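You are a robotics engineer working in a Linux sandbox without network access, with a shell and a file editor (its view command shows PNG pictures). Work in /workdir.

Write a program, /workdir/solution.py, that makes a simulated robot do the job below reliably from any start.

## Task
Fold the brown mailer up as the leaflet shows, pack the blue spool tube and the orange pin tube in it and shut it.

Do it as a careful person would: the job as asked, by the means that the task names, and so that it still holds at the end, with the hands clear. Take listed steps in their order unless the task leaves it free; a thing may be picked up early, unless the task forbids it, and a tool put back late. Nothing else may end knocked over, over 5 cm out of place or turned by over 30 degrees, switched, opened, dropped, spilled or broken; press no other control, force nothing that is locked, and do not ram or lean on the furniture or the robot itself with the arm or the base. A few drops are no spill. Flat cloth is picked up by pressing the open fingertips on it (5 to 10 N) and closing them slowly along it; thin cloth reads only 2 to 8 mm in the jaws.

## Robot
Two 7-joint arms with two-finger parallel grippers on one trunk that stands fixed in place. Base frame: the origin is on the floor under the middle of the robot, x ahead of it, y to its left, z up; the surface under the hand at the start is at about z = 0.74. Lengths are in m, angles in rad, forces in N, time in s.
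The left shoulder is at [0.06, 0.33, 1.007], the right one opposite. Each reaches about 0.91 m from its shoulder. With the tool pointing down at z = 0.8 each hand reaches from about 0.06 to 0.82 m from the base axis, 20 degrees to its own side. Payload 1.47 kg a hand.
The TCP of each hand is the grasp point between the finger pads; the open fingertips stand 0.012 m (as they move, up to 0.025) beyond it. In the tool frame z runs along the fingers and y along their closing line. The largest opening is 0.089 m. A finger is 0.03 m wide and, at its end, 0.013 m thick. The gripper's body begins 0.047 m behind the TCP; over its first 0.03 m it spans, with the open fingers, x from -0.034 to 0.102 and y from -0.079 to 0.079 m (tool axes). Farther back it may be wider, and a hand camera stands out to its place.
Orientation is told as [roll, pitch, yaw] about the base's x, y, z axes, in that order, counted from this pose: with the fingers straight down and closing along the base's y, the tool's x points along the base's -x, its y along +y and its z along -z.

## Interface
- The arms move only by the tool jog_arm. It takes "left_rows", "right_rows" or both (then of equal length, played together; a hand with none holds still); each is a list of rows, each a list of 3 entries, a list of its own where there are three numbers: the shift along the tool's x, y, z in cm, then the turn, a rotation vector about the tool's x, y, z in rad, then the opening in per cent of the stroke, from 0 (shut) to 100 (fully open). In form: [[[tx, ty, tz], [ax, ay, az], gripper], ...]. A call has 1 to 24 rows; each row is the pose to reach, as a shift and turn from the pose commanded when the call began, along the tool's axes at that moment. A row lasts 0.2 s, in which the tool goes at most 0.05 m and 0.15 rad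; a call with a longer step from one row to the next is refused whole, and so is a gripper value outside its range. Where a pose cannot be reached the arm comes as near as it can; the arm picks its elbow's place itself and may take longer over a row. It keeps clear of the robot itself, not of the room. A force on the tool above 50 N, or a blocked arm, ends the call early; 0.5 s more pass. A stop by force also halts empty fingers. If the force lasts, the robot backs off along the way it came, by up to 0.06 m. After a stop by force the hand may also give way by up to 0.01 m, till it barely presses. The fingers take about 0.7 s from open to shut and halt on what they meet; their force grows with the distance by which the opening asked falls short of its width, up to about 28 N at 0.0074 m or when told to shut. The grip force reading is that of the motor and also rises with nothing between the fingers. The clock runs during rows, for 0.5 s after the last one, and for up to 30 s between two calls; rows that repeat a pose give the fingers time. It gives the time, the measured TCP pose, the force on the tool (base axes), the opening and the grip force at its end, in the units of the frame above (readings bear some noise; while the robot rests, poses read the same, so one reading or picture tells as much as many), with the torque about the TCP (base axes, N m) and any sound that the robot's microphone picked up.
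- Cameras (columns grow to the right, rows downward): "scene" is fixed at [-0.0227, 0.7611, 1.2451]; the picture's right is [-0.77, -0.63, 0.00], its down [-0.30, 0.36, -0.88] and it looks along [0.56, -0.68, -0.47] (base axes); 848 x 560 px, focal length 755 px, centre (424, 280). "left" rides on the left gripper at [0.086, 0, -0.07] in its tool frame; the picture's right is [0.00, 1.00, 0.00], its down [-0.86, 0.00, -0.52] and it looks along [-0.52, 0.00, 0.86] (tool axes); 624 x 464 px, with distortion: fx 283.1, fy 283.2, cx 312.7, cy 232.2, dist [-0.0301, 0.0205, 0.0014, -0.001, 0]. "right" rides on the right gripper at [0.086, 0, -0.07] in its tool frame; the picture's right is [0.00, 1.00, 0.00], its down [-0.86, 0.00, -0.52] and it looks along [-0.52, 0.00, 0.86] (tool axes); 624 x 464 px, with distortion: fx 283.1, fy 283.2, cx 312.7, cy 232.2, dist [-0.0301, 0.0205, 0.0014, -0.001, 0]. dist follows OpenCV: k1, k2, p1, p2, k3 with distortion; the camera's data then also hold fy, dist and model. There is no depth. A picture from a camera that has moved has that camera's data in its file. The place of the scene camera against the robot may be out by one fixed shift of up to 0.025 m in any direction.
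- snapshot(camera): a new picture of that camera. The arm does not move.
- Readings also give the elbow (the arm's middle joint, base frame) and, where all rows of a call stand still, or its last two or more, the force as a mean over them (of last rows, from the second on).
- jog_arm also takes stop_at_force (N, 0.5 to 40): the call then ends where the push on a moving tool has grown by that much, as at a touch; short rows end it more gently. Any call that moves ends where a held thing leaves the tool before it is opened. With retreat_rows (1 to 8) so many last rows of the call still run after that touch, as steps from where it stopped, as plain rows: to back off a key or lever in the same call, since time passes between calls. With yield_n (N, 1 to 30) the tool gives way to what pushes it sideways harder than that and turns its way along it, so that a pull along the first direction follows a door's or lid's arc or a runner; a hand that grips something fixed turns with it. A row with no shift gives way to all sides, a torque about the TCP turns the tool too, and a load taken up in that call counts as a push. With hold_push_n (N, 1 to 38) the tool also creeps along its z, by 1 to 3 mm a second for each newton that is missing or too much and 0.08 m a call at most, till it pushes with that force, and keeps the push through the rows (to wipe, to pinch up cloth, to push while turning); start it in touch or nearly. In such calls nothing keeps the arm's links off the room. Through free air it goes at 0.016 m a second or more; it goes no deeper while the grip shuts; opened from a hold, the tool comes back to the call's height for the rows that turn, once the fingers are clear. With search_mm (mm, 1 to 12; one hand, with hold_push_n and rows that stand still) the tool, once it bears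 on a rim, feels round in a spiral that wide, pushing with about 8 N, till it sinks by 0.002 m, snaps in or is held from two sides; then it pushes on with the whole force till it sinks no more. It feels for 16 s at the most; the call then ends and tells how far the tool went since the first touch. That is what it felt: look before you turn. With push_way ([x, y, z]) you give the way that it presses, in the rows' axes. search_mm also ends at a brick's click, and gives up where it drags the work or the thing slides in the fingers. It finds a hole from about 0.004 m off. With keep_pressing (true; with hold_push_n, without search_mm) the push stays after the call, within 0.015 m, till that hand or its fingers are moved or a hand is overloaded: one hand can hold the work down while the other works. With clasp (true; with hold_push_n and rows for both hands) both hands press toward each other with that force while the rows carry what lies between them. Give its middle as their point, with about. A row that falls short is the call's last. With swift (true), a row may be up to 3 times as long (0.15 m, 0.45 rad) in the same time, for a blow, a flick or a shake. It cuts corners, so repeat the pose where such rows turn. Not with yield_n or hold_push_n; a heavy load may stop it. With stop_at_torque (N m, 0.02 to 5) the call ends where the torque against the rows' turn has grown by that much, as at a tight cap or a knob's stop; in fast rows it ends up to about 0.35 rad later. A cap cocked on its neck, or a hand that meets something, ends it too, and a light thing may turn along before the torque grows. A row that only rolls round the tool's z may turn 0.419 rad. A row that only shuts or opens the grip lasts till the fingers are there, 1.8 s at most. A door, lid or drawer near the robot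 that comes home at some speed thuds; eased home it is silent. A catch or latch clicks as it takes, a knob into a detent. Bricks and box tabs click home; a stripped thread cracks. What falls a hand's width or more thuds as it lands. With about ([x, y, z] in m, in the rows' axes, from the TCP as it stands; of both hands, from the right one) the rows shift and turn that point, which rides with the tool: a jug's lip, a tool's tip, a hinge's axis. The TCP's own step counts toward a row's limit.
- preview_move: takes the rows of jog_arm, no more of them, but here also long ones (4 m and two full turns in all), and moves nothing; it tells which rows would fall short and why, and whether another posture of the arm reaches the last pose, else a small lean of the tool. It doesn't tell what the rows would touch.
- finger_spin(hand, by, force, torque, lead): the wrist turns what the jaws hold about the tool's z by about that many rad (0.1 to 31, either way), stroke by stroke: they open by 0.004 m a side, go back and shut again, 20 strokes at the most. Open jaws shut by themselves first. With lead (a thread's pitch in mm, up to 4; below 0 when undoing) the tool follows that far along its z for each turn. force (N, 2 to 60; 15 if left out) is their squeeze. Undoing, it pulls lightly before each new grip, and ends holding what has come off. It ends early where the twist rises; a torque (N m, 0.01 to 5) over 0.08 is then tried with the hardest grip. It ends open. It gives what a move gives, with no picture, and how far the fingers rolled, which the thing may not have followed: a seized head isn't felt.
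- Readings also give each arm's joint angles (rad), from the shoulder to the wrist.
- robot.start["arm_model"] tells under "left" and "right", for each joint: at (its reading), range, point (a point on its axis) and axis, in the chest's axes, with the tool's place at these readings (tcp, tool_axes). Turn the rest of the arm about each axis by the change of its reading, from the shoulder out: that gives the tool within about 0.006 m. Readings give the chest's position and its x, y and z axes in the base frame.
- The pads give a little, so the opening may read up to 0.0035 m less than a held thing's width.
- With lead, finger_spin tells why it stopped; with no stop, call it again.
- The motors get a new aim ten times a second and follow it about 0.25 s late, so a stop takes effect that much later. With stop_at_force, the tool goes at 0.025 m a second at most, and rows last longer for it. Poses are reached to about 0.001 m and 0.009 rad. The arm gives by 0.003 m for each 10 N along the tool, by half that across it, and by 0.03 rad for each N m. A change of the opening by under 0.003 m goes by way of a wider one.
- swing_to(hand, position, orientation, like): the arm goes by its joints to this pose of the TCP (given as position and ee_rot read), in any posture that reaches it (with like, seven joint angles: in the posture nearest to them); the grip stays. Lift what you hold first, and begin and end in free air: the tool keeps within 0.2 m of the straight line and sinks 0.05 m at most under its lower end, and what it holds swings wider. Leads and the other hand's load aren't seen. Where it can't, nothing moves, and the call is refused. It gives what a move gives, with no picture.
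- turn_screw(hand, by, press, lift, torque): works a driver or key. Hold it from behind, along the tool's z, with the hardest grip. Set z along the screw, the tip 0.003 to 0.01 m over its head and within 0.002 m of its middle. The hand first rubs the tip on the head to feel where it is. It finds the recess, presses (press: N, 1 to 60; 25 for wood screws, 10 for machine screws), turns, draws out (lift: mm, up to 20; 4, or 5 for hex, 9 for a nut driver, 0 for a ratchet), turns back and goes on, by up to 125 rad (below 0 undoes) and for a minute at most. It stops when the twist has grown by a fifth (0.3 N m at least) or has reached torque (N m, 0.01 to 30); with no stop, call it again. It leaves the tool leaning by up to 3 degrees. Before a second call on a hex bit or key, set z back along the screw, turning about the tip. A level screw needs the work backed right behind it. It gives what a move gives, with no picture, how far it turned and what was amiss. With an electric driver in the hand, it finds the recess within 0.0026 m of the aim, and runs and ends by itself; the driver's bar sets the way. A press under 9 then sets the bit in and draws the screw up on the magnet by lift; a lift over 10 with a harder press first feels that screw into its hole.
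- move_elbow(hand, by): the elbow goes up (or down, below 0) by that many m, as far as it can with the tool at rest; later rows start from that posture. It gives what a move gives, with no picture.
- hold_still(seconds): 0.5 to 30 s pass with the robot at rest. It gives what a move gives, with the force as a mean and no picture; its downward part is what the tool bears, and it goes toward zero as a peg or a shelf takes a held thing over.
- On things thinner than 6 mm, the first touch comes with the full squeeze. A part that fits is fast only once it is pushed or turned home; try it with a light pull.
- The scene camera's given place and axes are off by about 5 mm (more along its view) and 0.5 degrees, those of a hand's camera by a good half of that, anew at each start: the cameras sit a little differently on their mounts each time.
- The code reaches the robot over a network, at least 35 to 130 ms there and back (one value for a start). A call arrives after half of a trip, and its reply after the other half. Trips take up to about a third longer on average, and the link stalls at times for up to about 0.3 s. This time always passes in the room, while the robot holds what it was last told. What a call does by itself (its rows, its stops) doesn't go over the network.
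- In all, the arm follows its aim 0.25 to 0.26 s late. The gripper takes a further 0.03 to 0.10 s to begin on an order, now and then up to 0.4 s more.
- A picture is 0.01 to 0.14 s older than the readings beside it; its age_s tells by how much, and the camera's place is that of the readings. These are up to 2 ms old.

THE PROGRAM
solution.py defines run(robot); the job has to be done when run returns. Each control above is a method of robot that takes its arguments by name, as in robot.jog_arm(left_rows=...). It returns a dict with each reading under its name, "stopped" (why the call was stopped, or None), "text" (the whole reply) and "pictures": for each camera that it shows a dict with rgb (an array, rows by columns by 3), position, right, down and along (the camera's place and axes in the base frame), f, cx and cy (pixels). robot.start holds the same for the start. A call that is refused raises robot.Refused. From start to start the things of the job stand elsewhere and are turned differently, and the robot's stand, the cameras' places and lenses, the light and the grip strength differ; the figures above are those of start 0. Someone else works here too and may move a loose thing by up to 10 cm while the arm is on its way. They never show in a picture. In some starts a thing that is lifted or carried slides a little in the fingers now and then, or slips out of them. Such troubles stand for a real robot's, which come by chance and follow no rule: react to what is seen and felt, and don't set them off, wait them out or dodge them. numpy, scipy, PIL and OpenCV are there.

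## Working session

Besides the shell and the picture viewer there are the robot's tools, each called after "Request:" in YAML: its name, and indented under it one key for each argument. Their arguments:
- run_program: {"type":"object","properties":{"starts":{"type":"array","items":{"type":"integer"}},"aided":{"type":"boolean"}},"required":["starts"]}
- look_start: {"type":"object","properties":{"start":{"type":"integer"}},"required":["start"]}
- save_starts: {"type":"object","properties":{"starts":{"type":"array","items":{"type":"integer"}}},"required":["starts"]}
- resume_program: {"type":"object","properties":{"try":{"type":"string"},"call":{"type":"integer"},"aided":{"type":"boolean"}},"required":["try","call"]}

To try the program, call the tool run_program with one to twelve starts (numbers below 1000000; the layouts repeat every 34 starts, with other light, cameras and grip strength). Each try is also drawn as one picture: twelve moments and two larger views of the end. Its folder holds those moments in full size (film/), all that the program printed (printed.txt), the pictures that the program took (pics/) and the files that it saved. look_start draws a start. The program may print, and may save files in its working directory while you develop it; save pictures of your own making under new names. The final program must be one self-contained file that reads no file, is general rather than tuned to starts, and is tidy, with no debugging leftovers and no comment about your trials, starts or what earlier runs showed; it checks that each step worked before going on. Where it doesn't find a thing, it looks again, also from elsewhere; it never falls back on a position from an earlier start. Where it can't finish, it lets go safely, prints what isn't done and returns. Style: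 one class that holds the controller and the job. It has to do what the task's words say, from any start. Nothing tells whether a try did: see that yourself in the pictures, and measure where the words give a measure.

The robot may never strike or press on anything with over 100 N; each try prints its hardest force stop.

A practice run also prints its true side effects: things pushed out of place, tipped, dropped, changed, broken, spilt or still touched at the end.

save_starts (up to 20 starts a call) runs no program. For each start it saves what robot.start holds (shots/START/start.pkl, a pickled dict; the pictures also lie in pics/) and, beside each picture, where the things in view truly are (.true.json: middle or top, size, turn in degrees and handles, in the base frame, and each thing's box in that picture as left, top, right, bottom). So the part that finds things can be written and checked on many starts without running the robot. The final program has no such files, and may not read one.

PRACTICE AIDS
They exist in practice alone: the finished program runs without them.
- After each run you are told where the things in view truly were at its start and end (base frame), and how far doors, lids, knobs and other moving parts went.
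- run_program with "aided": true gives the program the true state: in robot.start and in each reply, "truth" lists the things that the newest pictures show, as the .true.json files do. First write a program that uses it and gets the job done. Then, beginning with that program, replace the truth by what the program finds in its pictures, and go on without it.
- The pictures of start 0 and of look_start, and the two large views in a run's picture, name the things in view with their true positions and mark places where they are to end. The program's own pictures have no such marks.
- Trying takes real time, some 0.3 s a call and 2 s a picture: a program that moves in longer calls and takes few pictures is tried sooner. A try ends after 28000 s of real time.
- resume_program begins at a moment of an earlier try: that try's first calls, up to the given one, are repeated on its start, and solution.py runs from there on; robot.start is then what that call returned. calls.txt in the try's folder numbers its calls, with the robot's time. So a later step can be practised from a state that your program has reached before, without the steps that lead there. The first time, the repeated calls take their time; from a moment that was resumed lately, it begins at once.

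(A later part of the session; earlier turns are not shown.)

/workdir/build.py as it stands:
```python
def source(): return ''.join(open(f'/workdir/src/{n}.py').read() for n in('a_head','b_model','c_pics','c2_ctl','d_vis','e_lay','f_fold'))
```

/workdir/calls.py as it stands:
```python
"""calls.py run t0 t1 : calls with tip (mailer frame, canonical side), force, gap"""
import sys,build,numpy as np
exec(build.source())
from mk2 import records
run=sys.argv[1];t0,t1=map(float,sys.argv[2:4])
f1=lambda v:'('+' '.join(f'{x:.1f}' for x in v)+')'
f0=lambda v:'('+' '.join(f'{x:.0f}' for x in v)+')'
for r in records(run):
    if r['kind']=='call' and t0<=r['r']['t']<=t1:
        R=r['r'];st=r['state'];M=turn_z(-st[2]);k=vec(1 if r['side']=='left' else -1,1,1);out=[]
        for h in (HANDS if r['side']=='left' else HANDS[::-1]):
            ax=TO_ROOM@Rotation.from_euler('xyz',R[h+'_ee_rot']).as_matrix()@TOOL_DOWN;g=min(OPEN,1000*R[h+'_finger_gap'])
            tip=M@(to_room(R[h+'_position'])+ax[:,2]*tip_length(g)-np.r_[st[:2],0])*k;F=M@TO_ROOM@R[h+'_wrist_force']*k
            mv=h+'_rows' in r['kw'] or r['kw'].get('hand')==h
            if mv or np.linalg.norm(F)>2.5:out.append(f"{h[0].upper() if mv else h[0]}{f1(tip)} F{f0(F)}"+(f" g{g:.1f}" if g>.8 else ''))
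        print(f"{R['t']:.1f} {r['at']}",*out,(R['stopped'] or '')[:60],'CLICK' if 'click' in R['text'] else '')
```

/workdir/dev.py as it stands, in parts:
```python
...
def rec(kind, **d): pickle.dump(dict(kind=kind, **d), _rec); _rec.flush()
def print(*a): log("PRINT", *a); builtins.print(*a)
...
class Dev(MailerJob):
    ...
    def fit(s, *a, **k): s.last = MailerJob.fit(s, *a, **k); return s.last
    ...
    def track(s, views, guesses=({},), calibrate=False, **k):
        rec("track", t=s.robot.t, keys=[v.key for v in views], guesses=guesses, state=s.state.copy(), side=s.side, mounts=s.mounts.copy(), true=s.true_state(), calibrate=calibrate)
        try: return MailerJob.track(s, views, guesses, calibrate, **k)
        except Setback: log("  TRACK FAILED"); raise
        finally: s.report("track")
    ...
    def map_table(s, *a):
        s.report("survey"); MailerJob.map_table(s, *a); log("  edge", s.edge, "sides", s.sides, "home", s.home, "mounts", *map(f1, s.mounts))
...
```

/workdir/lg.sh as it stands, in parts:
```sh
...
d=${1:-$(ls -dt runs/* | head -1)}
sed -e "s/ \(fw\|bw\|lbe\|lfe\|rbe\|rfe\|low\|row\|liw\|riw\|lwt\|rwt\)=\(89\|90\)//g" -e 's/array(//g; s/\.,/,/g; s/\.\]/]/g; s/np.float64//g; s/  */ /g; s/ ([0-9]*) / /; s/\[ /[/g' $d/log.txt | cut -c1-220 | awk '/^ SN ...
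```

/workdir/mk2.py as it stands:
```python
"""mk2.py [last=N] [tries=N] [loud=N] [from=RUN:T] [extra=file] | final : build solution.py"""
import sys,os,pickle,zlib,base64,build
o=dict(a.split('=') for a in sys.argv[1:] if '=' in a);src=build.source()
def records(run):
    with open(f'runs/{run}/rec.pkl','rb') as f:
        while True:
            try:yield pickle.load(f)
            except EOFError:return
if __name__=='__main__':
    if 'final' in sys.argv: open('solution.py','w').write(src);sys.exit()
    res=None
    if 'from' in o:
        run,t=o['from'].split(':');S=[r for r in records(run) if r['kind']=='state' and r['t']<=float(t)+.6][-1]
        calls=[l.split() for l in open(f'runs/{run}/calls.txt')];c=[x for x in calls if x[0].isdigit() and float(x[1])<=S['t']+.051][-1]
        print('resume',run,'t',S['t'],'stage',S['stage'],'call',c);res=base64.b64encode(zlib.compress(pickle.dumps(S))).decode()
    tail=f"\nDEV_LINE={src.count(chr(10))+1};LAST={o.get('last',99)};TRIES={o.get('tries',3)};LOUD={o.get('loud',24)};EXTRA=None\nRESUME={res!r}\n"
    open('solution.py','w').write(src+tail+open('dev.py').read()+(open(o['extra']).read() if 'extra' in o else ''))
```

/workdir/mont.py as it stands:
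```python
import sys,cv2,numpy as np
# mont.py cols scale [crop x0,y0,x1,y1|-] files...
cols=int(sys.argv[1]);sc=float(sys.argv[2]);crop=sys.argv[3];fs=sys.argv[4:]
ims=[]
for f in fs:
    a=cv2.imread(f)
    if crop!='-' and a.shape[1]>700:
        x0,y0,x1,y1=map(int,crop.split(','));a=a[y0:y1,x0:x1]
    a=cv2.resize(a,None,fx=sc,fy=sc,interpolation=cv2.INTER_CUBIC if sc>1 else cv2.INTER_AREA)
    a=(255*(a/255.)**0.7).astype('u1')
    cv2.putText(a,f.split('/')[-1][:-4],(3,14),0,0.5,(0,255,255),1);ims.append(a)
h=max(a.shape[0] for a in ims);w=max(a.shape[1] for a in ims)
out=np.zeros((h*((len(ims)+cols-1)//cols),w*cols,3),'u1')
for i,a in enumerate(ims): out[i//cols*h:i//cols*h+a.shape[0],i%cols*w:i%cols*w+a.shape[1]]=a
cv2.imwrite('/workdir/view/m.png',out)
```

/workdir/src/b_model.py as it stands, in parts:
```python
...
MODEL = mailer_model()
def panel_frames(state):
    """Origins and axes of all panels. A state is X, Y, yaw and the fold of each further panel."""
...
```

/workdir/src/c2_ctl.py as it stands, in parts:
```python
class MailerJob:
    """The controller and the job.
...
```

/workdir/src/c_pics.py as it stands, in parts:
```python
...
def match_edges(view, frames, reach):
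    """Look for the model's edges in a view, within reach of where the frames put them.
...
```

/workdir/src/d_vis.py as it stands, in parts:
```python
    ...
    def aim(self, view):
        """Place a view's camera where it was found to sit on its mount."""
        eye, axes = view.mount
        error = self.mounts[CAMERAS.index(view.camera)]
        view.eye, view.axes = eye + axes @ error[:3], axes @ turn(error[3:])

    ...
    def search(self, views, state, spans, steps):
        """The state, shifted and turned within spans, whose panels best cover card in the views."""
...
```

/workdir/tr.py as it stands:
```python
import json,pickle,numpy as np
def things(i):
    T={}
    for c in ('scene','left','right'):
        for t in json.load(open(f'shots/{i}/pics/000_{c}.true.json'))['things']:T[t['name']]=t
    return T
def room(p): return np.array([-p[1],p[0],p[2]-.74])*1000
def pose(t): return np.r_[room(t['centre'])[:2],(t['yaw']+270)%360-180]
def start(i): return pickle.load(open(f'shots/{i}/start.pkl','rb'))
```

View /workdir/runs/042_start25/film.png

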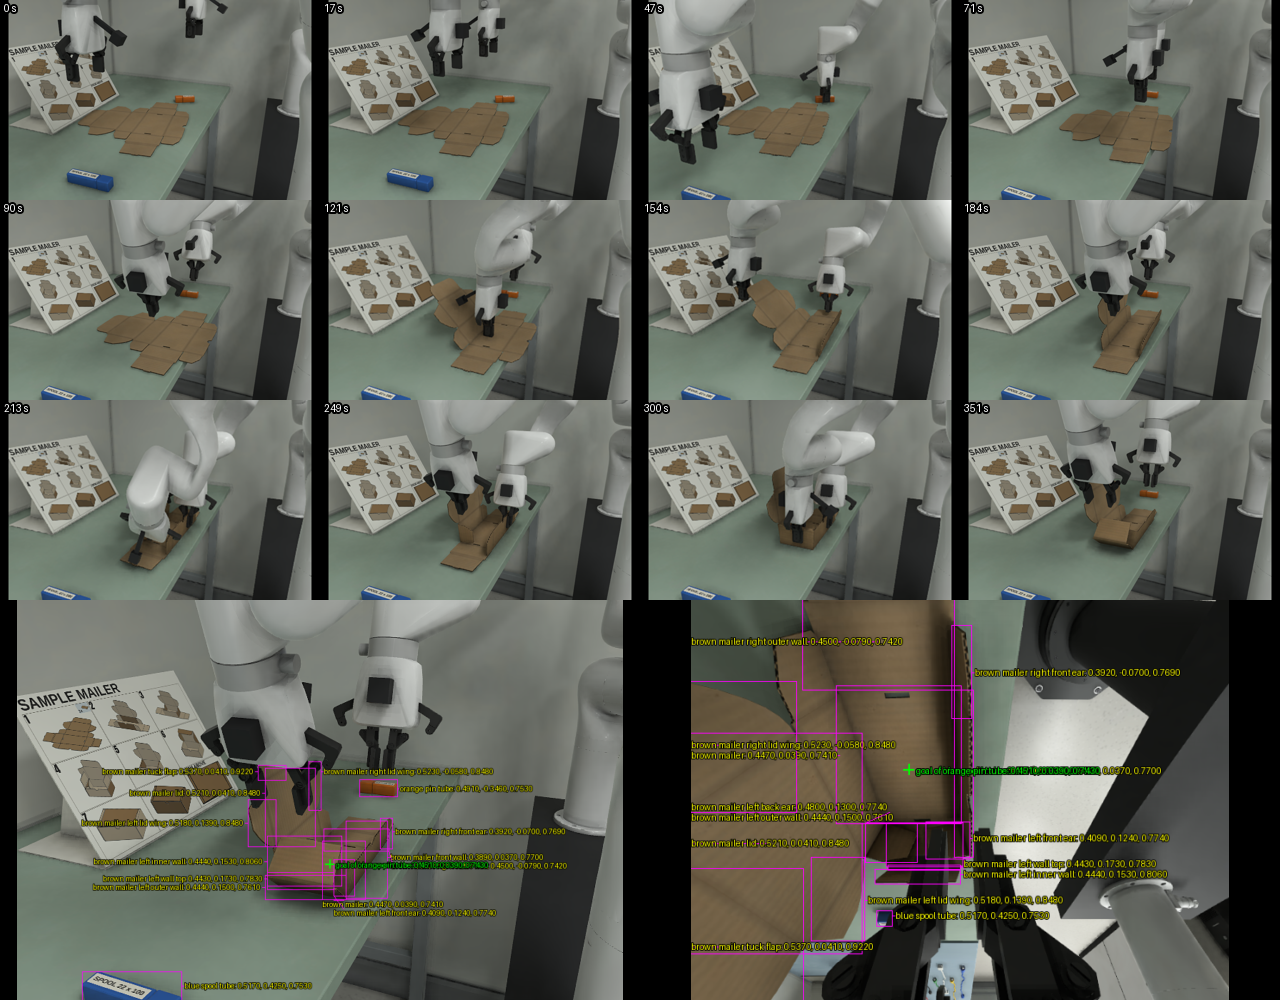

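```bash
cd /workdir; for r in 035 036; do echo == $r; sed -e 's/array(//g; s/\.,/,/g; s/\.\]/]/g; s/np.float64//g; s/  */ /g; s/ ([0-9]*) / /; s/\[ /[/g' runs/${r}_start25/log.txt | cut -c1-170 | tail -42; done; grep -n "def S3" -A22 steps_v1.py
```

```text
== 035
 SNAP l ([0, 1, 2]), 0.0, 0) bw=91 fw=90 lbe=90 liw=90 low=90 lwt=90 rbe=110
158 t 259.5 l [-44.7 -50.3 15.5] F[-1.5 0.4 8.7] gap3.3 | r [65.6 27.2 16.7] F[0.4 -1.4 -0.3] 
 SNAP l ([-1, 2, 2]), 0.0, 0) bw=91 fw=90 lbe=90 liw=90 low=90 lwt=90 rbe=159
 SNAP rel l ([0, 1, 2]), 0.0, 0) bw=91 fw=90 lbe=90 liw=90 low=90 lwt=90 rbe=94
pushed t 273.0 l [-44.4 -50.7 15.1] F[0. 0.1 7.8] gap2.8 | r [122.3 61.1 111.2] F[-0.9 0.2 -0.1] 
 SNAP l ([0, 1, 2]), 0.0, 0) bw=91 fw=90 lbe=90 liw=90 low=90 lwt=90 rbe=94 rlw=3
 SNAP rel l ([0, 1, 2]), 0.0, 0) bw=91 fw=90 lbe=90 liw=90 low=90 lwt=90 rbe=94
free t 281.8 l [-44.3 -50.8 15. ] F[1. 0.1 8.7] gap2.8 | r [114.2 -81.9 33.2] F[0.3 -0.8 0.4] 
40 t 283.6 l [-44.2 -49.6 15.1] F[1. 0.9 7. ] gap3.0 | r [119.4 -47.8 33.7] F[0.4 -2.2 -0.3] 
 SNAP l ([-1, 3, 2]), 1.0, 0) bw=91 fw=90 lbe=90 liw=90 low=90 lwt=90 rbe=94 rfe=27
100 t 285.5 l [-44.3 -50.4 15. ] F[0.1 0.7 7.7] gap2.9 | r [96.1 -19.4 33.9] F[0.8 -0.8 -0.6] 
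 SNAP l ([0, 1, 2]), 0.0, 0) bw=91 fw=90 lbe=90 liw=90 low=90 lwt=90 rbe=94 rfe=100
158 t 287.4 l [-44.3 -50.9 14.8] F[-1.4 -0.5 9. ] gap3.2 | r [63.8 -21.5 34.4] F[0. 0.5 0.5] 
 SNAP l ([0, 0, 2]), 0.0, 0) bw=91 fw=90 lbe=90 liw=90 low=90 lwt=90 rbe=94 rfe=160
 SNAP rel l ([0, 1, 2]), 0.0, 0) bw=91 fw=90 lbe=90 liw=90 low=90 lwt=90 rbe=94 rfe=84
lifted t 296.8 l [-47.2 -50.6 20.8] F[0.3 -0.4 0.1] gap2.6 | r [235.7 -22.1 12. ] F[-0.2 -0.6 -0.2] 
 SNAP l ([-2, 1, 14]), 0.0, 8) bw=91 fw=90 lbe=90 liw=90 low=90 lwt=90 rbe=94 rfe=84
bite t 298.5 l [-47.2 -50.9 20.8] F[-0.8 0.2 -0.6] gap2.6 | r [211. -21.5 12.1] F[-0.2 -0.9 -0.7] 
40 t 301.4 l [-44.2 -50.9 14.8] F[-0.2 -2.8 8.4] gap2.6 | r [181.4 -22.3 54.3] F[0.7 0.3 -0.8] 
 SNAP l ([0, 1, 2]), 0.0, 0) bw=91 fw=90 lbe=90 liw=90 low=90 lwt=90 rbe=94 rfe=84 riw=8 row=33 rwt=8
90 t 305.1 l [-44. -50.6 14.8] F[-1.6 -1. 6.8] gap2.6 | r [91.5 -22.1 93.1] F[0.7 0.3 -0.4] 
 SNAP l ([0, 1, 2]), 0.0, 0) bw=91 fw=90 lbe=89 liw=90 low=90 lwt=90 rbe=94 rfe=90 riw=6 row=90 rwt=8
 SNAP rel l ([0, 1, 2]), 0.0, 0) bw=91 fw=90 lbe=89 liw=90 low=90 lwt=90 rfe=86 row=46
up t 312.1 l [-43.8 -51.2 14.7] F[-0.1 -0.6 7.5] gap2.6 | r [120.4 -10.9 108.9] F[0.8 -0. -0.4] gap30.2 
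 SNAP l ([0, 0, 2]), 0.0, 0) bw=91 fw=90 lbe=89 liw=90 low=90 lwt=90 rbe=94 rfe=89 riw=3 row=88 rwt=4
45 t 315.3 l [-44. -51.3 14.7] F[1.1 -0.6 4.7] gap2.6 | r [79.2 -9.9 101.9] F[1.6 1.1 0.4] gap37.8 
 SNAP l ([0, 0, 2]), 0.0, 0) bw=91 fw=90 lbe=89 liw=90 low=90 lwt=90 rbe=94 rfe=90 riw=13 row=90 rwt=34
90 t 317.8 l [-45.5 -50.4 14.9] F[-3.1 -0.3 7.5] gap3.2 | r [72.6 -6.6 66.8] F[6. 0.1 4.5] gap62.6 
 SNAP l ([-3, 2, 2]), 1.0, 0) bw=91 fw=90 lbe=89 liw=90 low=90 lwt=90 rbe=94 rfe=90 riw=11 row=90 rwt=75
135 t 320.3 l [-44.1 -51.4 14.5] F[0.5 -0.9 7.2] gap2.7 | r [69.5 -8.1 27.6] F[0.1 0.7 3.2] gap40.5 
 SNAP l ([0, 0, 1]), 0.0, 0) bw=91 fw=90 lbe=89 liw=90 low=90 lwt=90 rbe=94 rfe=90 riw=36 row=90 rwt=99
165 t 322.6 l [-44.4 -51.4 14.2] F[-1.1 -1.1 6.6] gap2.7 | r [78.9 -7.4 20.2] F[-0.1 -0.3 6.4] gap22.5 
 SNAP l ([0, 0, 1]), 0.0, 0) bw=91 fw=90 lbe=89 liw=90 low=90 lwt=90 rbe=89 rfe=89 riw=67 row=89 rwt=94
180 t 324.8 l [-44.3 -51.4 14. ] F[-0.1 0.5 6.3] gap2.7 | r [80.1 -7.7 20.6] F[-0.1 -6.7 20.1] gap20.3 
 SNAP l ([0, 0, 1]), 0.0, 0) bw=91 fw=90 lbe=89 liw=90 low=90 lwt=90 rbe=89 rfe=89 riw=77 row=89 rwt=88
 SNAP rel l ([0, 0, 2]), 0.0, 0) bw=91 fw=90 lbe=90 liw=90 low=90 lwt=89 rbe=89 rfe=87 riw=43 row=62 rwt=60
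-3 t 329.7 l [-44.2 -51.3 14.2] F[0.4 -0. 6.4] gap2.7 | r [83.6 -8. 62.1] F[1.9 -2.7 10.3] 
 SNAP l ([0, 0, 1]), 0.0, 0) bw=91 fw=90 lbe=89 liw=90 low=90 lwt=89 rbe=89 rfe=88 riw=52 row=51 rwt=67
-8 t 331.2 l [-44.3 -51.1 14. ] F[-0.2 0.4 6. ] gap2.7 | r [83.1 -7.6 61.7] F[2.7 -5.4 18. ] 
 SNAP l ([0, 0, 1]), 0.0, 0) bw=91 fw=90 lbe=89 liw=90 low=90 lwt=89 rbe=91 rfe=90 riw=56 row=51 rwt=64
 SNAP done l ([0, 0, 2]), 0.0, 0) bw=91 fw=90 lbe=89 liw=90 low=90 lwt=89 rbe=92 rfe=86 riw=40 row=51 rwt=54
 SNAP s ([0, 0, 2]), 0.0, 0) bw=91 fw=90 lbe=89 liw=90 low=90 lwt=89 rbe=92 rfe=86 riw=40 row=51 rwt=54
== 036
 SNAP l ([-36, 425, 2]), 2.0, 0) fw=90 lbe=89 lfe=89 liw=90 low=90 lwt=89 rbe=91 rfe=89 riw=10 row=89 rwt=78
135 t 317.6 l [-43.4 -52.1 14.5] F[-0. -1. 7.8] gap2.8 | r [68.3 -7.7 27.3] F[1.1 0.8 2.7] gap43.8 
 SNAP l ([-0, -1, 1]), 0.0, 0) fw=90 lbe=89 lfe=89 liw=90 low=90 lwt=89 rbe=91 rfe=90 riw=34 row=90 rwt=99
160 t 319.7 l [-43.8 -52.1 14.4] F[-1.3 0. 6.7] gap2.8 | r [76.3 -7.6 18.8] F[0.6 -0.1 3. ] gap27.1 
 SNAP l ([-0, -1, 1]), 0.0, 0) fw=90 lbe=89 lfe=89 liw=90 low=90 lwt=89 rbe=90 rfe=90 riw=57 row=90 rwt=99
180 t 322.5 l [-43.5 -52.2 14.2] F[-0.9 -1. 7.3] gap2.8 | r [85.3 -8. 19.4] F[2.3 0.2 -0.1] gap9.3 
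 SNAP l ([-0, -1, 1]), 0.0, 0) fw=90 lbe=89 lfe=89 liw=90 low=90 lwt=89 rbe=90 rfe=90 riw=110 row=90 rwt=70
eased t 324.1 l [-43.5 -52.2 14.2] F[-2.2 -1.4 7. ] gap2.8 | r [85.3 -8. 19.4] F[2.8 1.4 -0.1] gap9.3 
18.3
10 t 325.7 l [-43.6 -52.3 14.1] F[-1.2 0.2 5.7] gap2.8 | r [85.1 -7.3 18.9] F[7.2 -5.7 19.6] gap9.4 
 SNAP l ([-0, -1, 1]), 0.0, 0) fw=90 lbe=89 lfe=89 liw=90 low=90 lwt=89 rbe=90 rfe=90 riw=105 row=90 rwt=75
 >> ['heard: click']
5 t 327.2 l [-43.8 -52.2 14. ] F[-1.6 0.6 5.6] gap2.8 | r [84.7 -5.8 13.2] F[6.4 -2.5 17.3] gap9.4 
 SNAP l ([0, 0, 1]), 0.0, 0) fw=90 lbe=89 lfe=89 liw=90 low=90 lwt=89 rbe=90 rfe=90 riw=98 row=90 rwt=82
 SNAP rel l ([-0, -1, 1]), 0.0, 0) fw=90 lbe=89 lfe=89 liw=90 low=90 lwt=89 rbe=89 rfe=89 riw=97 row=90 rwt=82
-3 t 332.4 l [-43.3 -52.3 13.9] F[-0.1 0.2 6.8] gap2.8 | r [82.5 -7.7 62.4] F[1.1 -3.1 6.8] 
 SNAP l ([-0, -1, 1]), 0.0, 0) fw=90 lbe=89 lfe=89 liw=90 low=90 lwt=89 rbe=90 rfe=90 riw=96 row=90 rwt=84
-8 t 333.9 l [-43.3 -52.3 13.8] F[0.3 0.6 3.9] gap2.8 | r [82.1 -7.4 61.4] F[2.7 -3.8 13.5] 
 SNAP l ([-0, -1, 1]), 0.0, 0) fw=90 lbe=89 lfe=89 liw=90 low=90 lwt=89 rbe=90 rfe=90 riw=85 row=90 rwt=94
 SNAP done l ([-0, -1, 2]), 0.0, 0) fw=90 lbe=89 lfe=89 liw=90 low=90 lwt=89 rbe=89 rfe=89 riw=85 row=90 rwt=94
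 SNAP s ([-0, -1, 2]), 0.0, 0) bw=90 fw=90 lbe=89 liw=90 low=90 lwt=89 rbe=89 rfe=89 riw=85 row=90
135:def S3(s,k):
136-    n='l' if k<0 else 'r'
137-    side(s,k,[jaw(44,54,x=-93),jaw(27,43)],v=8,hold=3);s.show(135);s.snap(H[k<0]);s.A[n+'i']=90
138-    side(s,k,[jaw(19,32),jaw(18,26)],v=4,hold=3);s.show(160);s.snap(H[k<0])
139-    side(s,k,[jaw(19,18),jaw(20,10),gp(jaw(20,10),0)],v=3,hold=4);s.show(180);s.snap(H[k<0])
140-    side(s,k,gp(jaw(20,10),5.5),hold=4);s.show('eased');print(s.st[H[k>0]+'_grip_force'])
141-    for z in (10,5):
142-        side(s,k,gp(jaw(z,10),5.5),v=4,hold=2);s.show(z);s.snap(H[k<0])
143-    side(s,k,[gp(jaw(16,10),5.5),gp(jaw(16,10),24),gp(jaw(76,10),24)]);s.snap(H[k<0],'rel')
144-    a=P((-84,-8,62),(0,0),-90)
145-    side(s,k,[up(a,14),up(a,8)],hold=2)
146-    for z in (-3,-8):
147-        side(s,k,up(a,z),v=3,hold=2);s.show(z);s.snap(H[k<0])
148-    side(s,k,up(a,40),hold=1);s.snap(H[k<0],'done')
149-def swap(s):
150-    """right hand lets go of the front wall, left takes it"""
151-    s.go(P((-100,-30,150),(0,0),-70),[grip(gap=30),by(grip(gap=30),13,0,70),P((200,-20,130),(10,0),0)]);s.snap('right','free');s.frame()
152-    swing(s,1,by(grip(),30,-30,130),True)
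153-    pinchF(s,1)
154-def pose(tip,R,gap,near):
155-    u=-R[:,2];n=np.hypot(u[0],u[1]);lean=u[:2]/max(n,1e-9)*np.degrees(np.arctan2(n,u[2]));x=rv(np.radians([lean[1],-lean[0],0]))@R[:,0]
156-    return np.r_[tip,lean,near+(np.degrees(np.arctan2(x[1],x[0]))-near+180)%360-180,gap]
157-BOX=dict(fw=90,bw=90,lfe=90,rfe=90,lbe=90,rbe=90,lo=90,lt=90,li=90,ro=90,rt=90,ri=90)
```

```bash
cd /workdir; sed -e 's/array(//g; s/\.,/,/g; s/\.\]/]/g; s/np.float64//g; s/  */ /g; s/ ([0-9]*) / /; s/\[ /[/g' runs/035_start25/log.txt | cut -c1-150 | awk '/^up /{n++} n==1' | head -26; echo; sed -e 's/array(//g; s/\.,/,/g; s/\.\]/]/g; s/np.float64//g; s/  */ /g; s/ ([0-9]*) / /; s/\[ /[/g' runs/029_start25/log.txt | cut -c1-150 | tail -24; grep -n "def S2" -A22 steps_v1.py | tail -12; python3 calls.py 042_start33 272 290;  python3 calls.py 042_start10 307 326
```

```text
up t 198.1 l [-121.2 -11.2 108.8] F[0.5 -0. -0.7] gap29.3 | r [44.5 -51.4 14.9] F[0.9 -0.2 5.4] gap2.8 
 SNAP r ([0, 0, 2]), 0.0, 0) bw=83 fw=90 lbe=89 lfe=89 liw=3 low=87 lwt=4 rbe=-8
45 t 200.6 l [-79.1 -9.5 102.6] F[-0.4 -1. 2. ] gap37.9 | r [44.6 -51.5 14.9] F[0.5 -0.4 7.3] gap2.8 
 SNAP r ([-0, -1, 2]), 0.0, 0) bw=83 fw=90 lbe=90 lfe=90 liw=13 low=90 lwt=34
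90 t 203.0 l [-70.8 -7.4 65.7] F[0.5 -0.2 0.9] gap61.7 | r [44.4 -51.4 14.9] F[-0.6 0. 5.9] gap2.8 
 SNAP r ([-1, 0, 2]), 0.0, 0) bw=83 fw=90 lbe=89 lfe=89 liw=10 low=89 lwt=78
135 t 205.5 l [-69.8 -7.4 28.4] F[-1.6 0.9 3.6] gap40.4 | r [44.6 -51.8 14.7] F[1.5 -1. 7.2] gap2.8 
 SNAP r ([-0, -1, 1]), 0.0, 0) bw=84 fw=90 lbe=95 lfe=90 liw=46 low=90 lwt=90
165 t 207.8 l [-79.7 -7.5 20.2] F[-1.9 -0.8 5.7] gap20.7 | r [45.4 -52.1 14.6] F[1.1 -0.6 5.4] gap2.8 
 SNAP r ([-0, -1, 1]), 0.0, 0) bw=84 fw=90 lbe=89 lfe=89 liw=77 low=89 lwt=87 rbe=-8
180 t 210.1 l [-84.4 -6.9 18.9] F[-4.9 -5.6 19.5] gap8.9 | r [45.5 -52. 14.5] F[1. -1. 5.5] gap2.8 
 SNAP r ([-0, -1, 1]), 0.0, 0) bw=84 fw=90 lbe=90 lfe=90 liw=106 low=90 lwt=74 rbe=-8
 SNAP rel r ([-0, -1, 2]), 0.0, 0) bw=84 fw=90 lbe=89 lfe=90 liw=103 low=90 lwt=76
 >> ['heard: click']
-3 t 214.9 l [-82.8 -7.5 62.6] F[-0.5 -2.6 8.4] | r [44.8 -51.9 14.4] F[-0.5 0.7 3.8] gap2.8 
 SNAP r ([-0, -1, 1]), 0.0, 0) bw=84 fw=90 lbe=90 lfe=90 liw=97 low=90 lwt=82
-8 t 216.3 l [-82.5 -7.2 61.6] F[-2.2 -6.2 16.4] | r [44.9 -51.9 14.4] F[0.1 0.9 3.8] gap2.8 
 SNAP r ([-0, -1, 1]), 0.0, 0) bw=84 fw=90 lbe=90 lfe=90 liw=89 low=90 lwt=90
 SNAP done r ([-0, -1, 2]), 0.0, 0) bw=84 fw=90 lbe=89 lfe=89 liw=90 low=90 lwt=90
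 SNAP s ([-0, -1, 2]), 0.0, 0) bw=84 fw=90 lbe=89 lfe=89 liw=90 low=90 lwt=90
 SNAP free r ([1, -1, 1]), 0.0, 0) lbe=89 lfe=89 liw=90 low=90 lwt=90
pinched t 229.9 l [-44. -50.7 16.4] F[0.5 -0.3 2.3] gap2.9 | r [198.4 -19.1 129.6] F[-0.4 0.7 0.2] 
pressed t 231.1 l [-44. -50.6 16.3] F[0.1 -3.1 11.8] gap2.9 | r [198.4 -19.3 129.7] F[-0.3 0. 0.7] 
 SNAP l ([0, 1, 2]), 0.0, 0) bw=84 fw=90 lbe=89 liw=90 low=90 lwt=90
free t 233.6 l [-44.1 -51.2 16.2] F[0.7 -1.9 12. ] gap3.2 | r [113.3 78.8 17.3] F[-1. 0.2 -0.3] 
20 t 235.8 l [-44. -51.4 16.1] F[-0.7 -2.3 11.9] gap3.2 | r [115.5 55.1 17.3] F[0.8 0.6 0.1] 

right_ee_rot: [-0.038, -0.204, 1.607]
right_wrist_force: [0.6, 5.8, -4.0]
right_mean force: [0.47, 5.34, -3.54]
right_wrist_torque: [-0.3, -0.06, -0.16]
right_finger_gap: 0.0029
right_grip_force: 25.2
right_joint angles: [2.124, 0.997, -1.393, 2.344, 1.475, 1.063, 1.342]
right_elbow: [-0.027, -0.0906, 1.1598]
left joints allow a turn about the tool's z of: [4.363, -2.269]
chest position: [-0.0, 0.0003, 1.007]
chest axes: [[1.0, 0.0, 0.0], [0.0, 1.0, 0.0], [0.0, 0.0, 1.0]]
 SNAP l ([-1, 1, 3]), 0.0, 1) bw=19 fw=88 lfe=90 liw=108 low=90 lwt=72
 SNAP rel l ([0, 2, 4]), 0.0, 1) bw=19 fw=86 lfe=89 liw=100 low=90 lwt=79
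 >> ['heard: click']
-3 t 137.3 l [-88.6 -8.6 62.2] F[-1.1 -3. 9.2] | r [35.4 -49.6 8.7] F[0.1 2.7 -2.4] gap3.1 
 SNAP l ([1, 2, 3]), 0.0, 1) bw=19 fw=87 lfe=90 liw=94 low=90 lwt=86
-7 t 138.8 l [-88.1 -8.4 61.5] F[-2.5 -6.8 17.3] | r [35.6 -49.4 8.5] F[-0.5 3.6 -2.9] gap3.1 
 SNAP l ([1, 3, 3]), -1.0, 1) bw=19 fw=87 lfe=90 liw=89 low=90 lwt=91
-12 t 140.3 l [-87.3 -7.8 61. ] F[-6.8 -9. 31.7] | r [35.8 -49.2 8.3] F[-0.1 4.3 -4. ] gap3.1 
 SNAP l ([2, 3, 3]), -1.0, 1) bw=19 fw=87 lfe=91 liw=85 low=91 lwt=94
 SNAP l ([0, 1, 4]), 0.0, 1) bw=19 fw=87 lfe=89 liw=85 low=90 lwt=94
 SNAP l ([1, -7, 18]), -1.0, 19) bw=19 fw=87 lfe=89 liw=85 low=90 lwt=94
 SNAP l ([1, -7, 18]), -1.0, 19) bw=19 fw=87 lfe=89 liw=85 low=90 lwt=94
{'name': 'brown mailer left inner wall', 'centre': [0.423, 0.115, 0.786], 'handles': [[0.416, 0.114, 0.766]], 'moves': 'turns', 'axis': [0.95, 0.01, -
139-    side(s,k,[jaw(19,18),jaw(20,10),gp(jaw(20,10),0)],v=3,hold=4);s.show(180);s.snap(H[k<0])
140-    side(s,k,gp(jaw(20,10),5.5),hold=4);s.show('eased');print(s.st[H[k>0]+'_grip_force'])
141-    for z in (10,5):
142-        side(s,k,gp(jaw(z,10),5.5),v=4,hold=2);s.show(z);s.snap(H[k<0])
143-    side(s,k,[gp(jaw(16,10),5.5),gp(jaw(16,10),24),gp(jaw(76,10),24)]);s.snap(H[k<0],'rel')
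144-    a=P((-84,-8,62),(0,0),-90)
145-    side(s,k,[up(a,14),up(a,8)],hold=2)
146-    for z in (-3,-8):
147-        side(s,k,up(a,z),v=3,hold=2);s.show(z);s.snap(H[k<0])
148-    side(s,k,up(a,40),hold=1);s.snap(H[k<0],'done')
149-def swap(s):
150-    """right hand lets go of the front wall, left takes it"""
272.3 roll_side:1282 L(-71.5 -8.0 66.1) F(-0 -0 1) g62.6 r(43.6 -51.9 15.6) F(-2 1 4) g2.7  
274.7 roll_side:1283 L(-67.7 -8.0 27.3) F(-1 1 0) g43.2 r(43.8 -52.2 15.6) F(-0 0 5) g2.7  
276.7 roll_side:1284 L(-76.4 -7.8 18.2) F(-0 -0 1) g26.3 r(44.2 -52.1 15.6) F(0 -0 6) g2.7  
279.4 roll_side:1285 L(-84.6 -8.1 18.5) F(0 -1 0) g9.0 r(43.9 -52.0 15.6) F(-0 -1 5) g2.7  
281.0 roll_side:1286 L(-84.6 -8.1 18.9) F(0 0 -2) g9.0 r(43.8 -51.8 15.7) F(-0 -1 6) g2.7  
283.4 roll_side:1287 L(-83.9 -6.6 17.8) F(-5 -9 26) g9.0 r(43.9 -51.5 15.2) F(-0 1 5) g3.0  
285.0 roll_side:1288 L(-85.4 -8.1 74.5) F(-0 0 -0) g24.5 r(43.3 -51.6 15.4) F(-1 -1 4) g2.7  
286.6 roll_side:1290 L(-84.1 -7.4 69.4) F(0 0 0) r(43.5 -51.6 15.3) F(-2 0 4) g2.7  
289.0 roll_side:1291 L(-80.1 -7.0 63.2) F(1 -5 17) r(43.6 -51.6 15.3) F(-3 2 5) g2.7  
307.2 roll_side:1282 L(-71.6 -8.1 66.1) F(0 -0 2) g62.2 r(44.1 -51.7 16.2) F(1 -0 8) g2.7  
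309.6 roll_side:1283 L(-68.4 -9.1 27.7) F(-0 -0 0) g42.6 r(44.1 -51.7 16.1) F(-1 -1 7) g2.7  
312.5 roll_side:1284 L(-75.9 -7.5 18.6) F(0 1 1) g26.5 r(44.4 -51.3 16.0) F(-0 -1 8) g3.3  
315.2 roll_side:1285 L(-84.6 -7.4 18.7) F(-0 0 -1) g9.2 r(44.2 -50.9 16.3) F(2 -1 7) g2.9  
316.8 roll_side:1286 L(-84.9 -7.6 18.8) F(-0 0 0) g9.2 r(43.9 -50.9 16.3) F(1 -1 8) g2.9  
319.2 roll_side:1287 L(-84.3 -4.6 13.7) F(-4 -4 16) g9.4 r(44.1 -50.5 16.1) F(0 1 6) g3.2  
320.8 roll_side:1288 L(-85.3 -6.8 75.8) F(1 -0 -0) g23.2 r(43.6 -51.0 15.9) F(-1 -0 7) g2.7  
322.5 roll_side:1290 L(-84.3 -7.7 69.8) F(0 -0 0) r(43.6 -51.0 15.9) F(-1 -0 7) g2.7  
324.9 roll_side:1291 L(-79.9 -7.3 64.3) F(1 -5 17) r(43.6 -50.9 15.8) F(-0 -1 6) g2.7  
```

```bash
cd /workdir; ls runs/042_start0/pics | grep png | head -12 | tr '\n' ' '; P=($(ls runs/042_start0/pics/*.png)); python3 mont.py 3 0.7 - ${P[@]:3:6}; python3 calls.py 042_start0 44 57 | cut -c1-150;  python3 calls.py 042_start0 83 150 | grep drag:92[345] | cut -c1-150; grep -c "50 N" runs/042_start0/log.txt; grep -h "edge" runs/042_*/log.txt | cut -c1-150
```

```text
000_left.png 000_right.png 000_scene.png 004_left.png 005_right.png 006_scene.png 010_left.png 011_right.png 013_scene.png 016_left.png 019_left.png 031_left.png 44.5 pick:992 R(235.3 78.7 129.8) F(-1 0 -0) g88.8  
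46.5 pick:993 R(236.5 79.2 130.8) F(-1 0 -0) g55.0  
48.0 pick:993 R(237.7 74.4 63.7) F(-0 1 -0) g55.0  
49.3 pick:997 R(239.1 72.1 35.7) F(-0 -0 1) g55.0  
51.0 pick:998 R(237.9 73.5 8.7) F(-1 0 1) g55.0  
53.8 pick:999 R(238.2 75.0 10.4) F(0 1 0) g25.8  
55.4 pick:1003 R(238.6 73.8 70.7) F(-0 -1 0) g15.3  
56.3 step:889 R(239.5 76.0 69.7) F(1 1 0) g18.3 stopped (right hand): the held thing left the tool; the comm 
90.1 drag:923 L(-119.3 0.8 13.2) F(0 -1 0) R(107.0 77.4 14.2) F(-1 -0 -1)  
91.7 drag:924 L(-120.7 2.2 3.0) F(-0 -3 12) R(106.2 79.5 3.1) F(-1 1 3)  
92.9 drag:925 L(-117.8 -6.9 3.3) F(-0 -0 1) R(109.7 71.7 3.1) F(1 -0 1) stopped in row 3 (left hand): the force on the tool passed i 
105.2 drag:923 L(-121.0 0.5 13.4) F(0 1 0) R(107.5 80.1 14.3) F(-0 1 0)  
106.9 drag:924 L(-120.5 1.3 3.2) F(-0 1 -1) R(107.2 78.1 3.2) F(1 -1 0) stopped in row 5 (left hand): the force on the tool passed i 
118.7 drag:923 L(-120.0 0.7 15.5) F(-0 0 -0) R(107.6 78.3 12.4) F(-0 -0 0)  
120.8 drag:924 L(-119.1 1.8 3.3) F(-1 -0 2) R(107.2 79.8 3.3) F(-0 -1 0) stopped in row 5 (left hand): the force on the tool passed i 
132.6 drag:923 L(-119.2 0.3 15.8) F(-0 0 -1) R(109.6 79.9 13.8) F(1 -0 1)  
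134.6 drag:924 L(-119.4 1.0 3.2) F(-1 0 0) R(108.3 80.6 3.3) F(-0 0 -0) stopped in row 5 (left hand): the force on the tool passed i 
146.8 drag:923 L(-121.1 0.4 16.6) F(0 1 1) R(108.6 79.2 13.5) F(0 -1 -0)  
148.4 drag:924 L(-120.5 1.3 2.9) F(-3 -4 25) R(107.6 80.1 3.0) F(6 -3 23)  
150.0 drag:925 L(-117.9 -27.5 3.2) F(-1 0 1) R(111.3 50.8 3.6) F(-1 1 1) stopped in row 5 (right hand): the force on the tool passed  
24
  edge 292.5 sides [-655.  480.] home [-40. 395.   0.] mounts (-0.7 4.6 1.1 -0.0 -0.1 0.1) (-1.0 3.6 0.3 -0.1 0.2 0.1) (-9.2 2.1 4.5 0.2 -0.1 0.0)
  edge 447.5 sides [-670.  530.] home [-40.  487.5   0. ] mounts (1.7 -1.1 -1.2 -0.1 0.2 -0.1) (0.5 0.3 7.9 -0.1 0.1 0.0) (0.3 -4.6 -3.2 0.6 0.3 0.2)
  edge 347.5 sides [-620.  580.] home [-40. 412.   0.] mounts (-1.2 1.6 1.2 0.0 -0.2 0.0) (0.5 -0.1 1.1 0.1 0.1 0.3) (11.2 2.2 1.6 0.4 0.0 -0.1)
  edge 442.5 sides [-620.  590.] home [-40.  482.5   0. ] mounts (4.0 1.6 -4.5 -0.1 0.2 0.1) (0.0 -1.4 0.9 0.1 -0.0 -0.1) (-11.6 -1.4 2.5 0.5 0.4 0.9)
```

View /workdir/view/m.png

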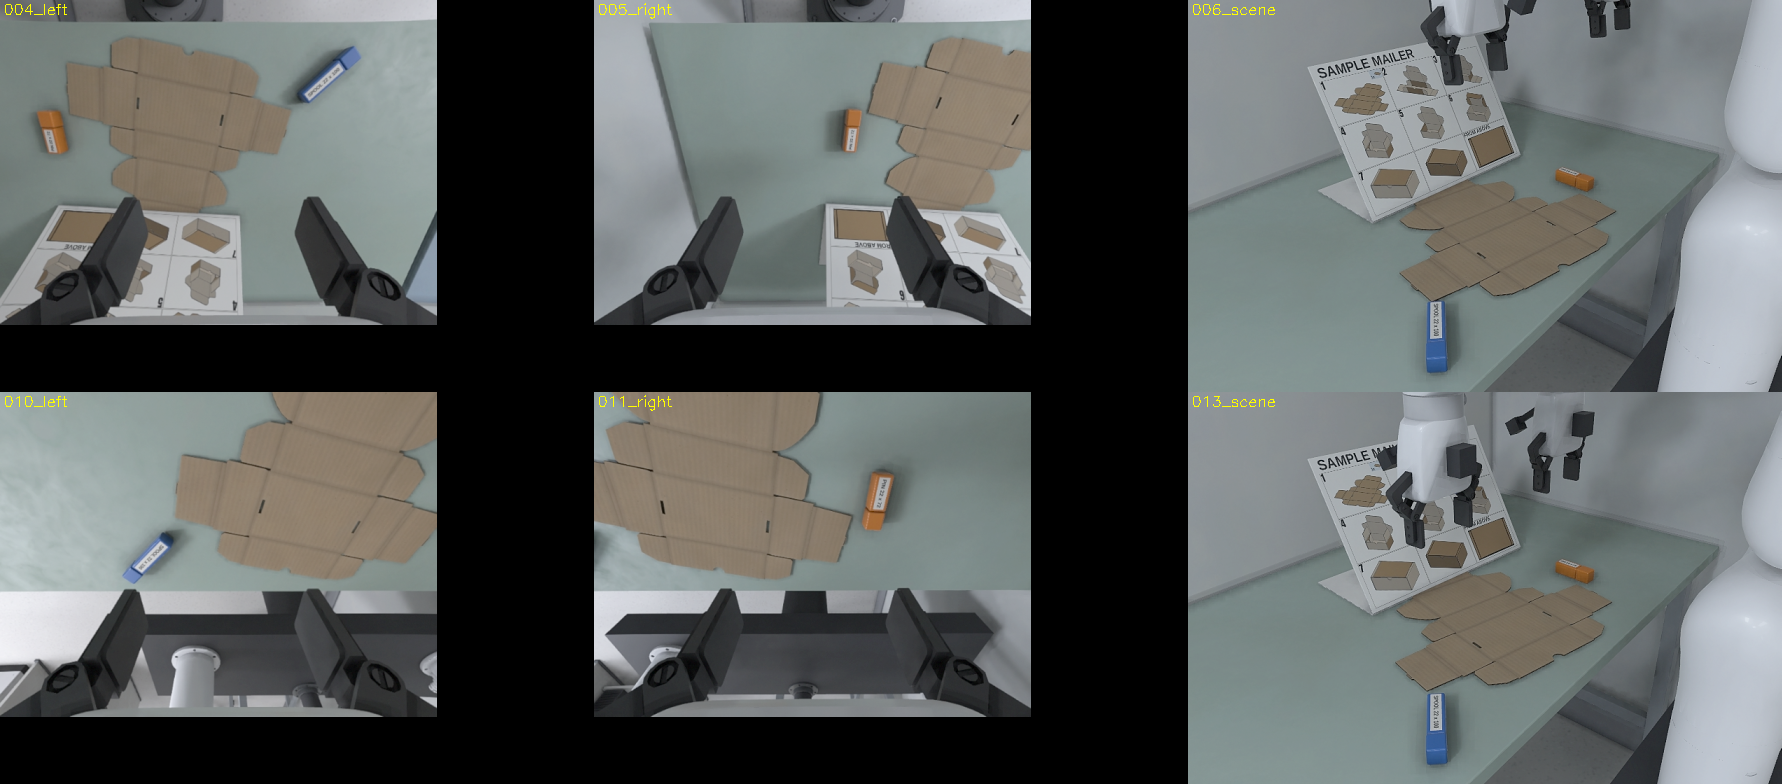

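```bash
cd /workdir; cat > rp.py <<'EOF'
"""offline replay of recorded views with the current source"""
import sys,glob,build,pickle,time
exec(build.source())
from mk2 import records
np.set_printoptions(precision=1,suppress=True,linewidth=200)
SHORT=dict(zip(MODEL.names[1:],"fw bw lid tuck lfe lbe lw lo lt li rfe rbe rw ro rt ri".split()))
f1=lambda v:'('+' '.join(f'{x:.1f}' for x in v)+')'
class Run:
    def __init__(s,run):
        s.run=run;s.R=list(records(run));s.V=[r for r in s.R if r['kind']=='view'];s.T=[r for r in s.R if r['kind']=='track'];s.S=[r for r in s.R if r['kind']=='state'];s.pics={}
        s.files=sorted(glob.glob(f'runs/{run}/pics/*.png'),key=lambda f:int(f.split('/')[-1].split('_')[0]))
        s.job=MailerJob(SimpleNamespace(start=s.V[0]['reading']))
    def rgb(s,key):
        while key not in s.pics:
            f=s.files.pop(0);s.pics[int(cv2.imread(f).astype(np.int64).sum())]=f
        return cv2.imread(s.pics[key])[...,::-1]
    def view(s,r):
        if not isinstance(r,dict):r=[v for v in s.V if v['key']==r][0]
        s.job.reading=r['reading'];s.job.aimed=dict(r['aimed']);s.job.tint=s.job.tint or dict(s.V[-1]['tint'])
        v=s.job.view(r['camera'],dict(r['meta'],rgb=s.rgb(r['key'])));v.rec=r;return v
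    def at(s,t):
        s.job.__dict__.update([r for r in s.S if r['t']<=t][-1]['d']);return s.job
def overlay(v,state,sc=1,reach=3):
    im=np.exp(v.light)[...,None]*np.exp(np.stack([-(v.yellow+.3),0*v.red,v.red+.17],-1))
    im=(255*np.clip(im/190,0,1)**.8*(.6+.4*v.free[...,None])).astype('u1');im=cv2.resize(im,None,fx=sc,fy=sc,interpolation=cv2.INTER_CUBIC)
    m=match_edges(v,panel_frames(state),reach)
    for p,n,o,q,ol,g in zip(m.pixels,m.normal,m.offset,m.quality,m.outline,m.grain):
        good=q>.25 and abs(o)<1.2+1.2/g
        cv2.circle(im,tuple(((p+.5)*sc*16-8).astype(int).tolist()),20,((0,255,0) if ol else (255,255,0)) if good else ((0,0,255) if ol else (255,0,255)),-1,cv2.LINE_AA,4)
    return im
def sheet(ims,cols,f='view/m.png'):
    h=max(a.shape[0] for a in ims);w=max(a.shape[1] for a in ims);out=np.zeros((h*((len(ims)+cols-1)//cols),w*cols,3),'u1')
    for i,a in enumerate(ims): out[i//cols*h:i//cols*h+a.shape[0],i%cols*w:i%cols*w+a.shape[1]]=a
    cv2.imwrite(f,out)
def folds(est,true): return ' '.join(f"{SHORT[n]}={a:.0f}"+(f"/{b:.0f}" if abs(a-b)>2.5 else '?' if np.isnan(b) else '') for n,a,b in zip(MODEL.names[1:],est[3:],true[3:]) if abs(a-b)>2.5 or not(abs(a)<2.5 or abs(a-90)<2.5))
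EOF
cat > t9.py <<'EOF'
from rp import *
import tr
for run in ('042_start0','042_start25','042_start33','042_start10'):
    r=Run(run);j=r.job;A=[r.view(v) for v in r.V[:3]];B=[r.view(v) for v in r.V[3:6]]
    st=j.search(A,np.r_[0,580,0,np.zeros(16)],(420,240,180),(30,30,15));sl=np.r_[30,30,15,np.full(16,.3)]
    for vs in (A,B):
        for v in vs:j.aim(v)
        f=j.fit(vs,st,sl,True);st=f.state;print(run,f1(st[:3]-vs[0].rec['true'][:3]),round(f.share,2),*map(f1,j.mounts))
    j.state=st;[j.aim(v) for v in A];j.map_table(A+B,B[:2]);print(j.edge,j.home)
    for T in r.T[:6]:
        if not T['calibrate']:break
        j.state=T['state'].copy();j.track([r.view(k) for k in T['keys']],T['guesses'],True);print('   ',f1(j.state[:3]-T['true'][:3]),*map(f1,j.mounts))
print([(i,tr.pose(tr.things(i)['brown mailer']).round()) for i in (0,14,22,29,3,5,8,25)])
EOF
python3 t9.py
```

```text
042_start0 (0.3 -2.2 0.5) 0.9 (-0.2 0.4 -0.7 0.1 -0.0 -0.1) (-0.1 -0.3 -1.7 -0.1 0.2 -0.0) (-12.1 -0.6 5.4 0.1 -0.1 0.0)
042_start0 (0.7 -0.8 0.1) 0.93 (-0.8 1.8 -0.5 0.2 -0.0 0.1) (-0.7 0.2 -1.8 -0.0 0.2 0.1) (-14.9 -0.2 6.7 0.2 0.0 0.1)
297.5 [-40. 390.   0.]
    (0.8 -1.5 -0.3) (-0.8 1.6 -0.4 0.1 -0.0 0.1) (-0.8 0.5 -2.0 0.0 0.2 0.1) (-15.6 0.2 7.2 0.2 0.1 0.1)
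    (0.6 -1.3 -0.5) (-0.9 1.6 -0.3 0.1 -0.0 0.1) (-0.9 0.6 -2.1 0.0 0.2 0.1) (-16.0 0.5 7.5 0.2 0.1 0.1)
    (0.3 -0.9 0.4) (-1.1 1.7 -0.2 0.1 -0.0 0.1) (-1.0 0.7 -2.2 0.0 0.2 0.1) (-16.3 0.6 7.7 0.2 0.1 0.2)
    (-0.0 -1.2 0.3) (-1.2 1.6 -0.1 0.1 0.0 0.1) (-1.1 0.8 -2.2 0.0 0.2 0.1) (-16.5 0.8 7.9 0.2 0.1 0.2)
    (0.7 -0.9 -0.3) (-1.3 1.5 -0.1 0.1 0.0 0.1) (-1.1 0.9 -2.3 0.0 0.2 0.1) (-16.6 0.9 8.0 0.3 0.1 0.2)
    (-0.2 -1.1 -0.2) (-1.4 1.5 -0.0 0.1 0.0 0.1) (-1.2 0.9 -2.3 0.0 0.2 0.1) (-16.7 1.1 8.1 0.3 0.2 0.2)
042_start25 (-1.1 0.2 0.4) 0.99 (-0.1 0.4 1.0 -0.0 -0.2 -0.1) (0.4 -0.0 0.4 0.1 0.1 0.2) (12.9 2.2 0.7 0.4 -0.1 -0.1)
042_start25 (-0.5 1.1 0.3) 0.98 (-1.0 1.5 1.2 -0.0 -0.2 0.0) (0.3 -0.1 1.1 0.1 0.1 0.3) (11.1 2.1 1.6 0.4 0.0 -0.1)
347.5 [-40. 412.   0.]
    (-0.8 0.2 0.2) (-1.3 1.3 1.3 -0.0 -0.2 0.0) (0.3 0.2 1.1 0.1 0.1 0.3) (11.1 2.3 2.2 0.4 0.0 -0.1)
    (-0.5 0.3 0.4) (-1.4 1.4 1.4 -0.0 -0.2 0.0) (0.4 0.4 1.2 0.1 0.1 0.3) (10.8 2.1 2.3 0.4 0.0 -0.2)
    (-0.4 0.5 0.4) (-1.3 0.9 1.4 -0.1 -0.2 0.0) (0.5 -0.1 1.2 0.1 0.1 0.3) (10.8 2.1 2.4 0.4 0.0 -0.2)
042_start33 (2.3 0.1 0.3) 0.99 (3.1 1.3 -4.1 -0.1 -0.0 -0.0) (-2.9 -0.5 0.4 0.1 -0.1 -0.2) (-6.6 -2.8 3.8 0.4 0.1 0.9)
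042_start33 (-0.9 -0.1 0.1) 0.99 (4.2 1.8 -4.7 -0.0 0.2 0.1) (-0.1 -1.6 1.0 0.0 -0.1 -0.1) (-11.2 -1.5 2.4 0.4 0.3 0.9)
442.5 [-40.  482.5   0. ]
    (-0.7 -0.9 0.1) (3.9 2.1 -4.9 -0.0 0.2 0.1) (0.0 -1.5 1.1 0.0 -0.1 -0.1) (-11.6 -0.4 4.4 0.5 0.4 1.0)
    (-0.4 -0.4 -0.3) (3.7 2.2 -4.8 -0.0 0.2 0.1) (0.0 -1.4 1.1 0.0 -0.1 -0.1) (-12.0 -0.1 5.4 0.5 0.4 1.0)
    (0.2 -0.2 -0.3) (4.1 1.6 -4.7 -0.1 0.2 0.1) (0.4 -2.0 1.2 -0.0 -0.1 -0.1) (-12.1 0.3 6.3 0.5 0.4 1.0)
042_start10 (1.2 -1.0 0.1) 0.99 (0.9 -1.5 -1.2 -0.1 0.1 -0.0) (-0.8 0.8 3.1 -0.0 -0.3 -0.1) (0.8 -5.5 -1.6 0.5 0.4 0.2)
042_start10 (-0.9 -0.5 0.2) 0.99 (1.7 -1.1 -1.2 -0.1 0.2 -0.1) (0.4 0.3 8.0 -0.1 0.1 0.0) (0.3 -4.6 -3.1 0.6 0.3 0.2)
447.5 [-40.  487.5   0. ]
    (-0.6 -0.8 0.3) (1.6 -1.1 -1.1 -0.1 0.2 -0.1) (0.2 0.9 8.1 0.0 0.1 0.0) (0.4 -4.1 -2.3 0.6 0.3 0.2)
    (-1.2 -1.0 0.4) (1.6 -1.2 -1.0 -0.1 0.2 -0.1) (-0.1 1.3 8.1 0.1 0.2 0.1) (0.2 -4.6 -2.7 0.6 0.3 0.2)
    (-0.4 -0.9 0.5) (1.5 -1.1 -1.0 -0.1 0.2 -0.1) (-0.1 1.4 8.0 0.1 0.2 0.1) (-0.1 -4.6 -2.8 0.6 0.3 0.2)
    (-1.2 -0.9 -0.1) (1.3 -1.0 -1.0 -0.1 0.2 -0.1) (-0.1 1.5 8.0 0.1 0.2 0.1) (-0.6 -4.5 -2.5 0.6 0.4 0.1)
    (-0.9 -0.5 0.4) (1.2 -0.8 -1.0 -0.0 0.2 -0.1) (-0.1 1.4 8.0 0.1 0.2 0.1) (-0.9 -4.3 -2.1 0.6 0.4 0.1)
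    (-1.2 -0.8 0.5) (1.4 -0.9 -1.0 -0.1 0.2 -0.1) (0.0 1.2 8.0 0.1 0.1 0.1) (-1.1 -4.2 -1.7 0.6 0.4 0.1)
[(0, array([-126.,  440.,  -12.])), (14, array([ 27., 492.,   2.])), (22, array([-183.,  474.,  -29.])), (29, array([-236.,  626.,  -12.])), (3, array([ 39., 614., -32.])), (5, array([-72., 593.,  41.])), (8, array([ 95., 561., 115.])), (25, array([ 14., 514.,   9.]))]
```

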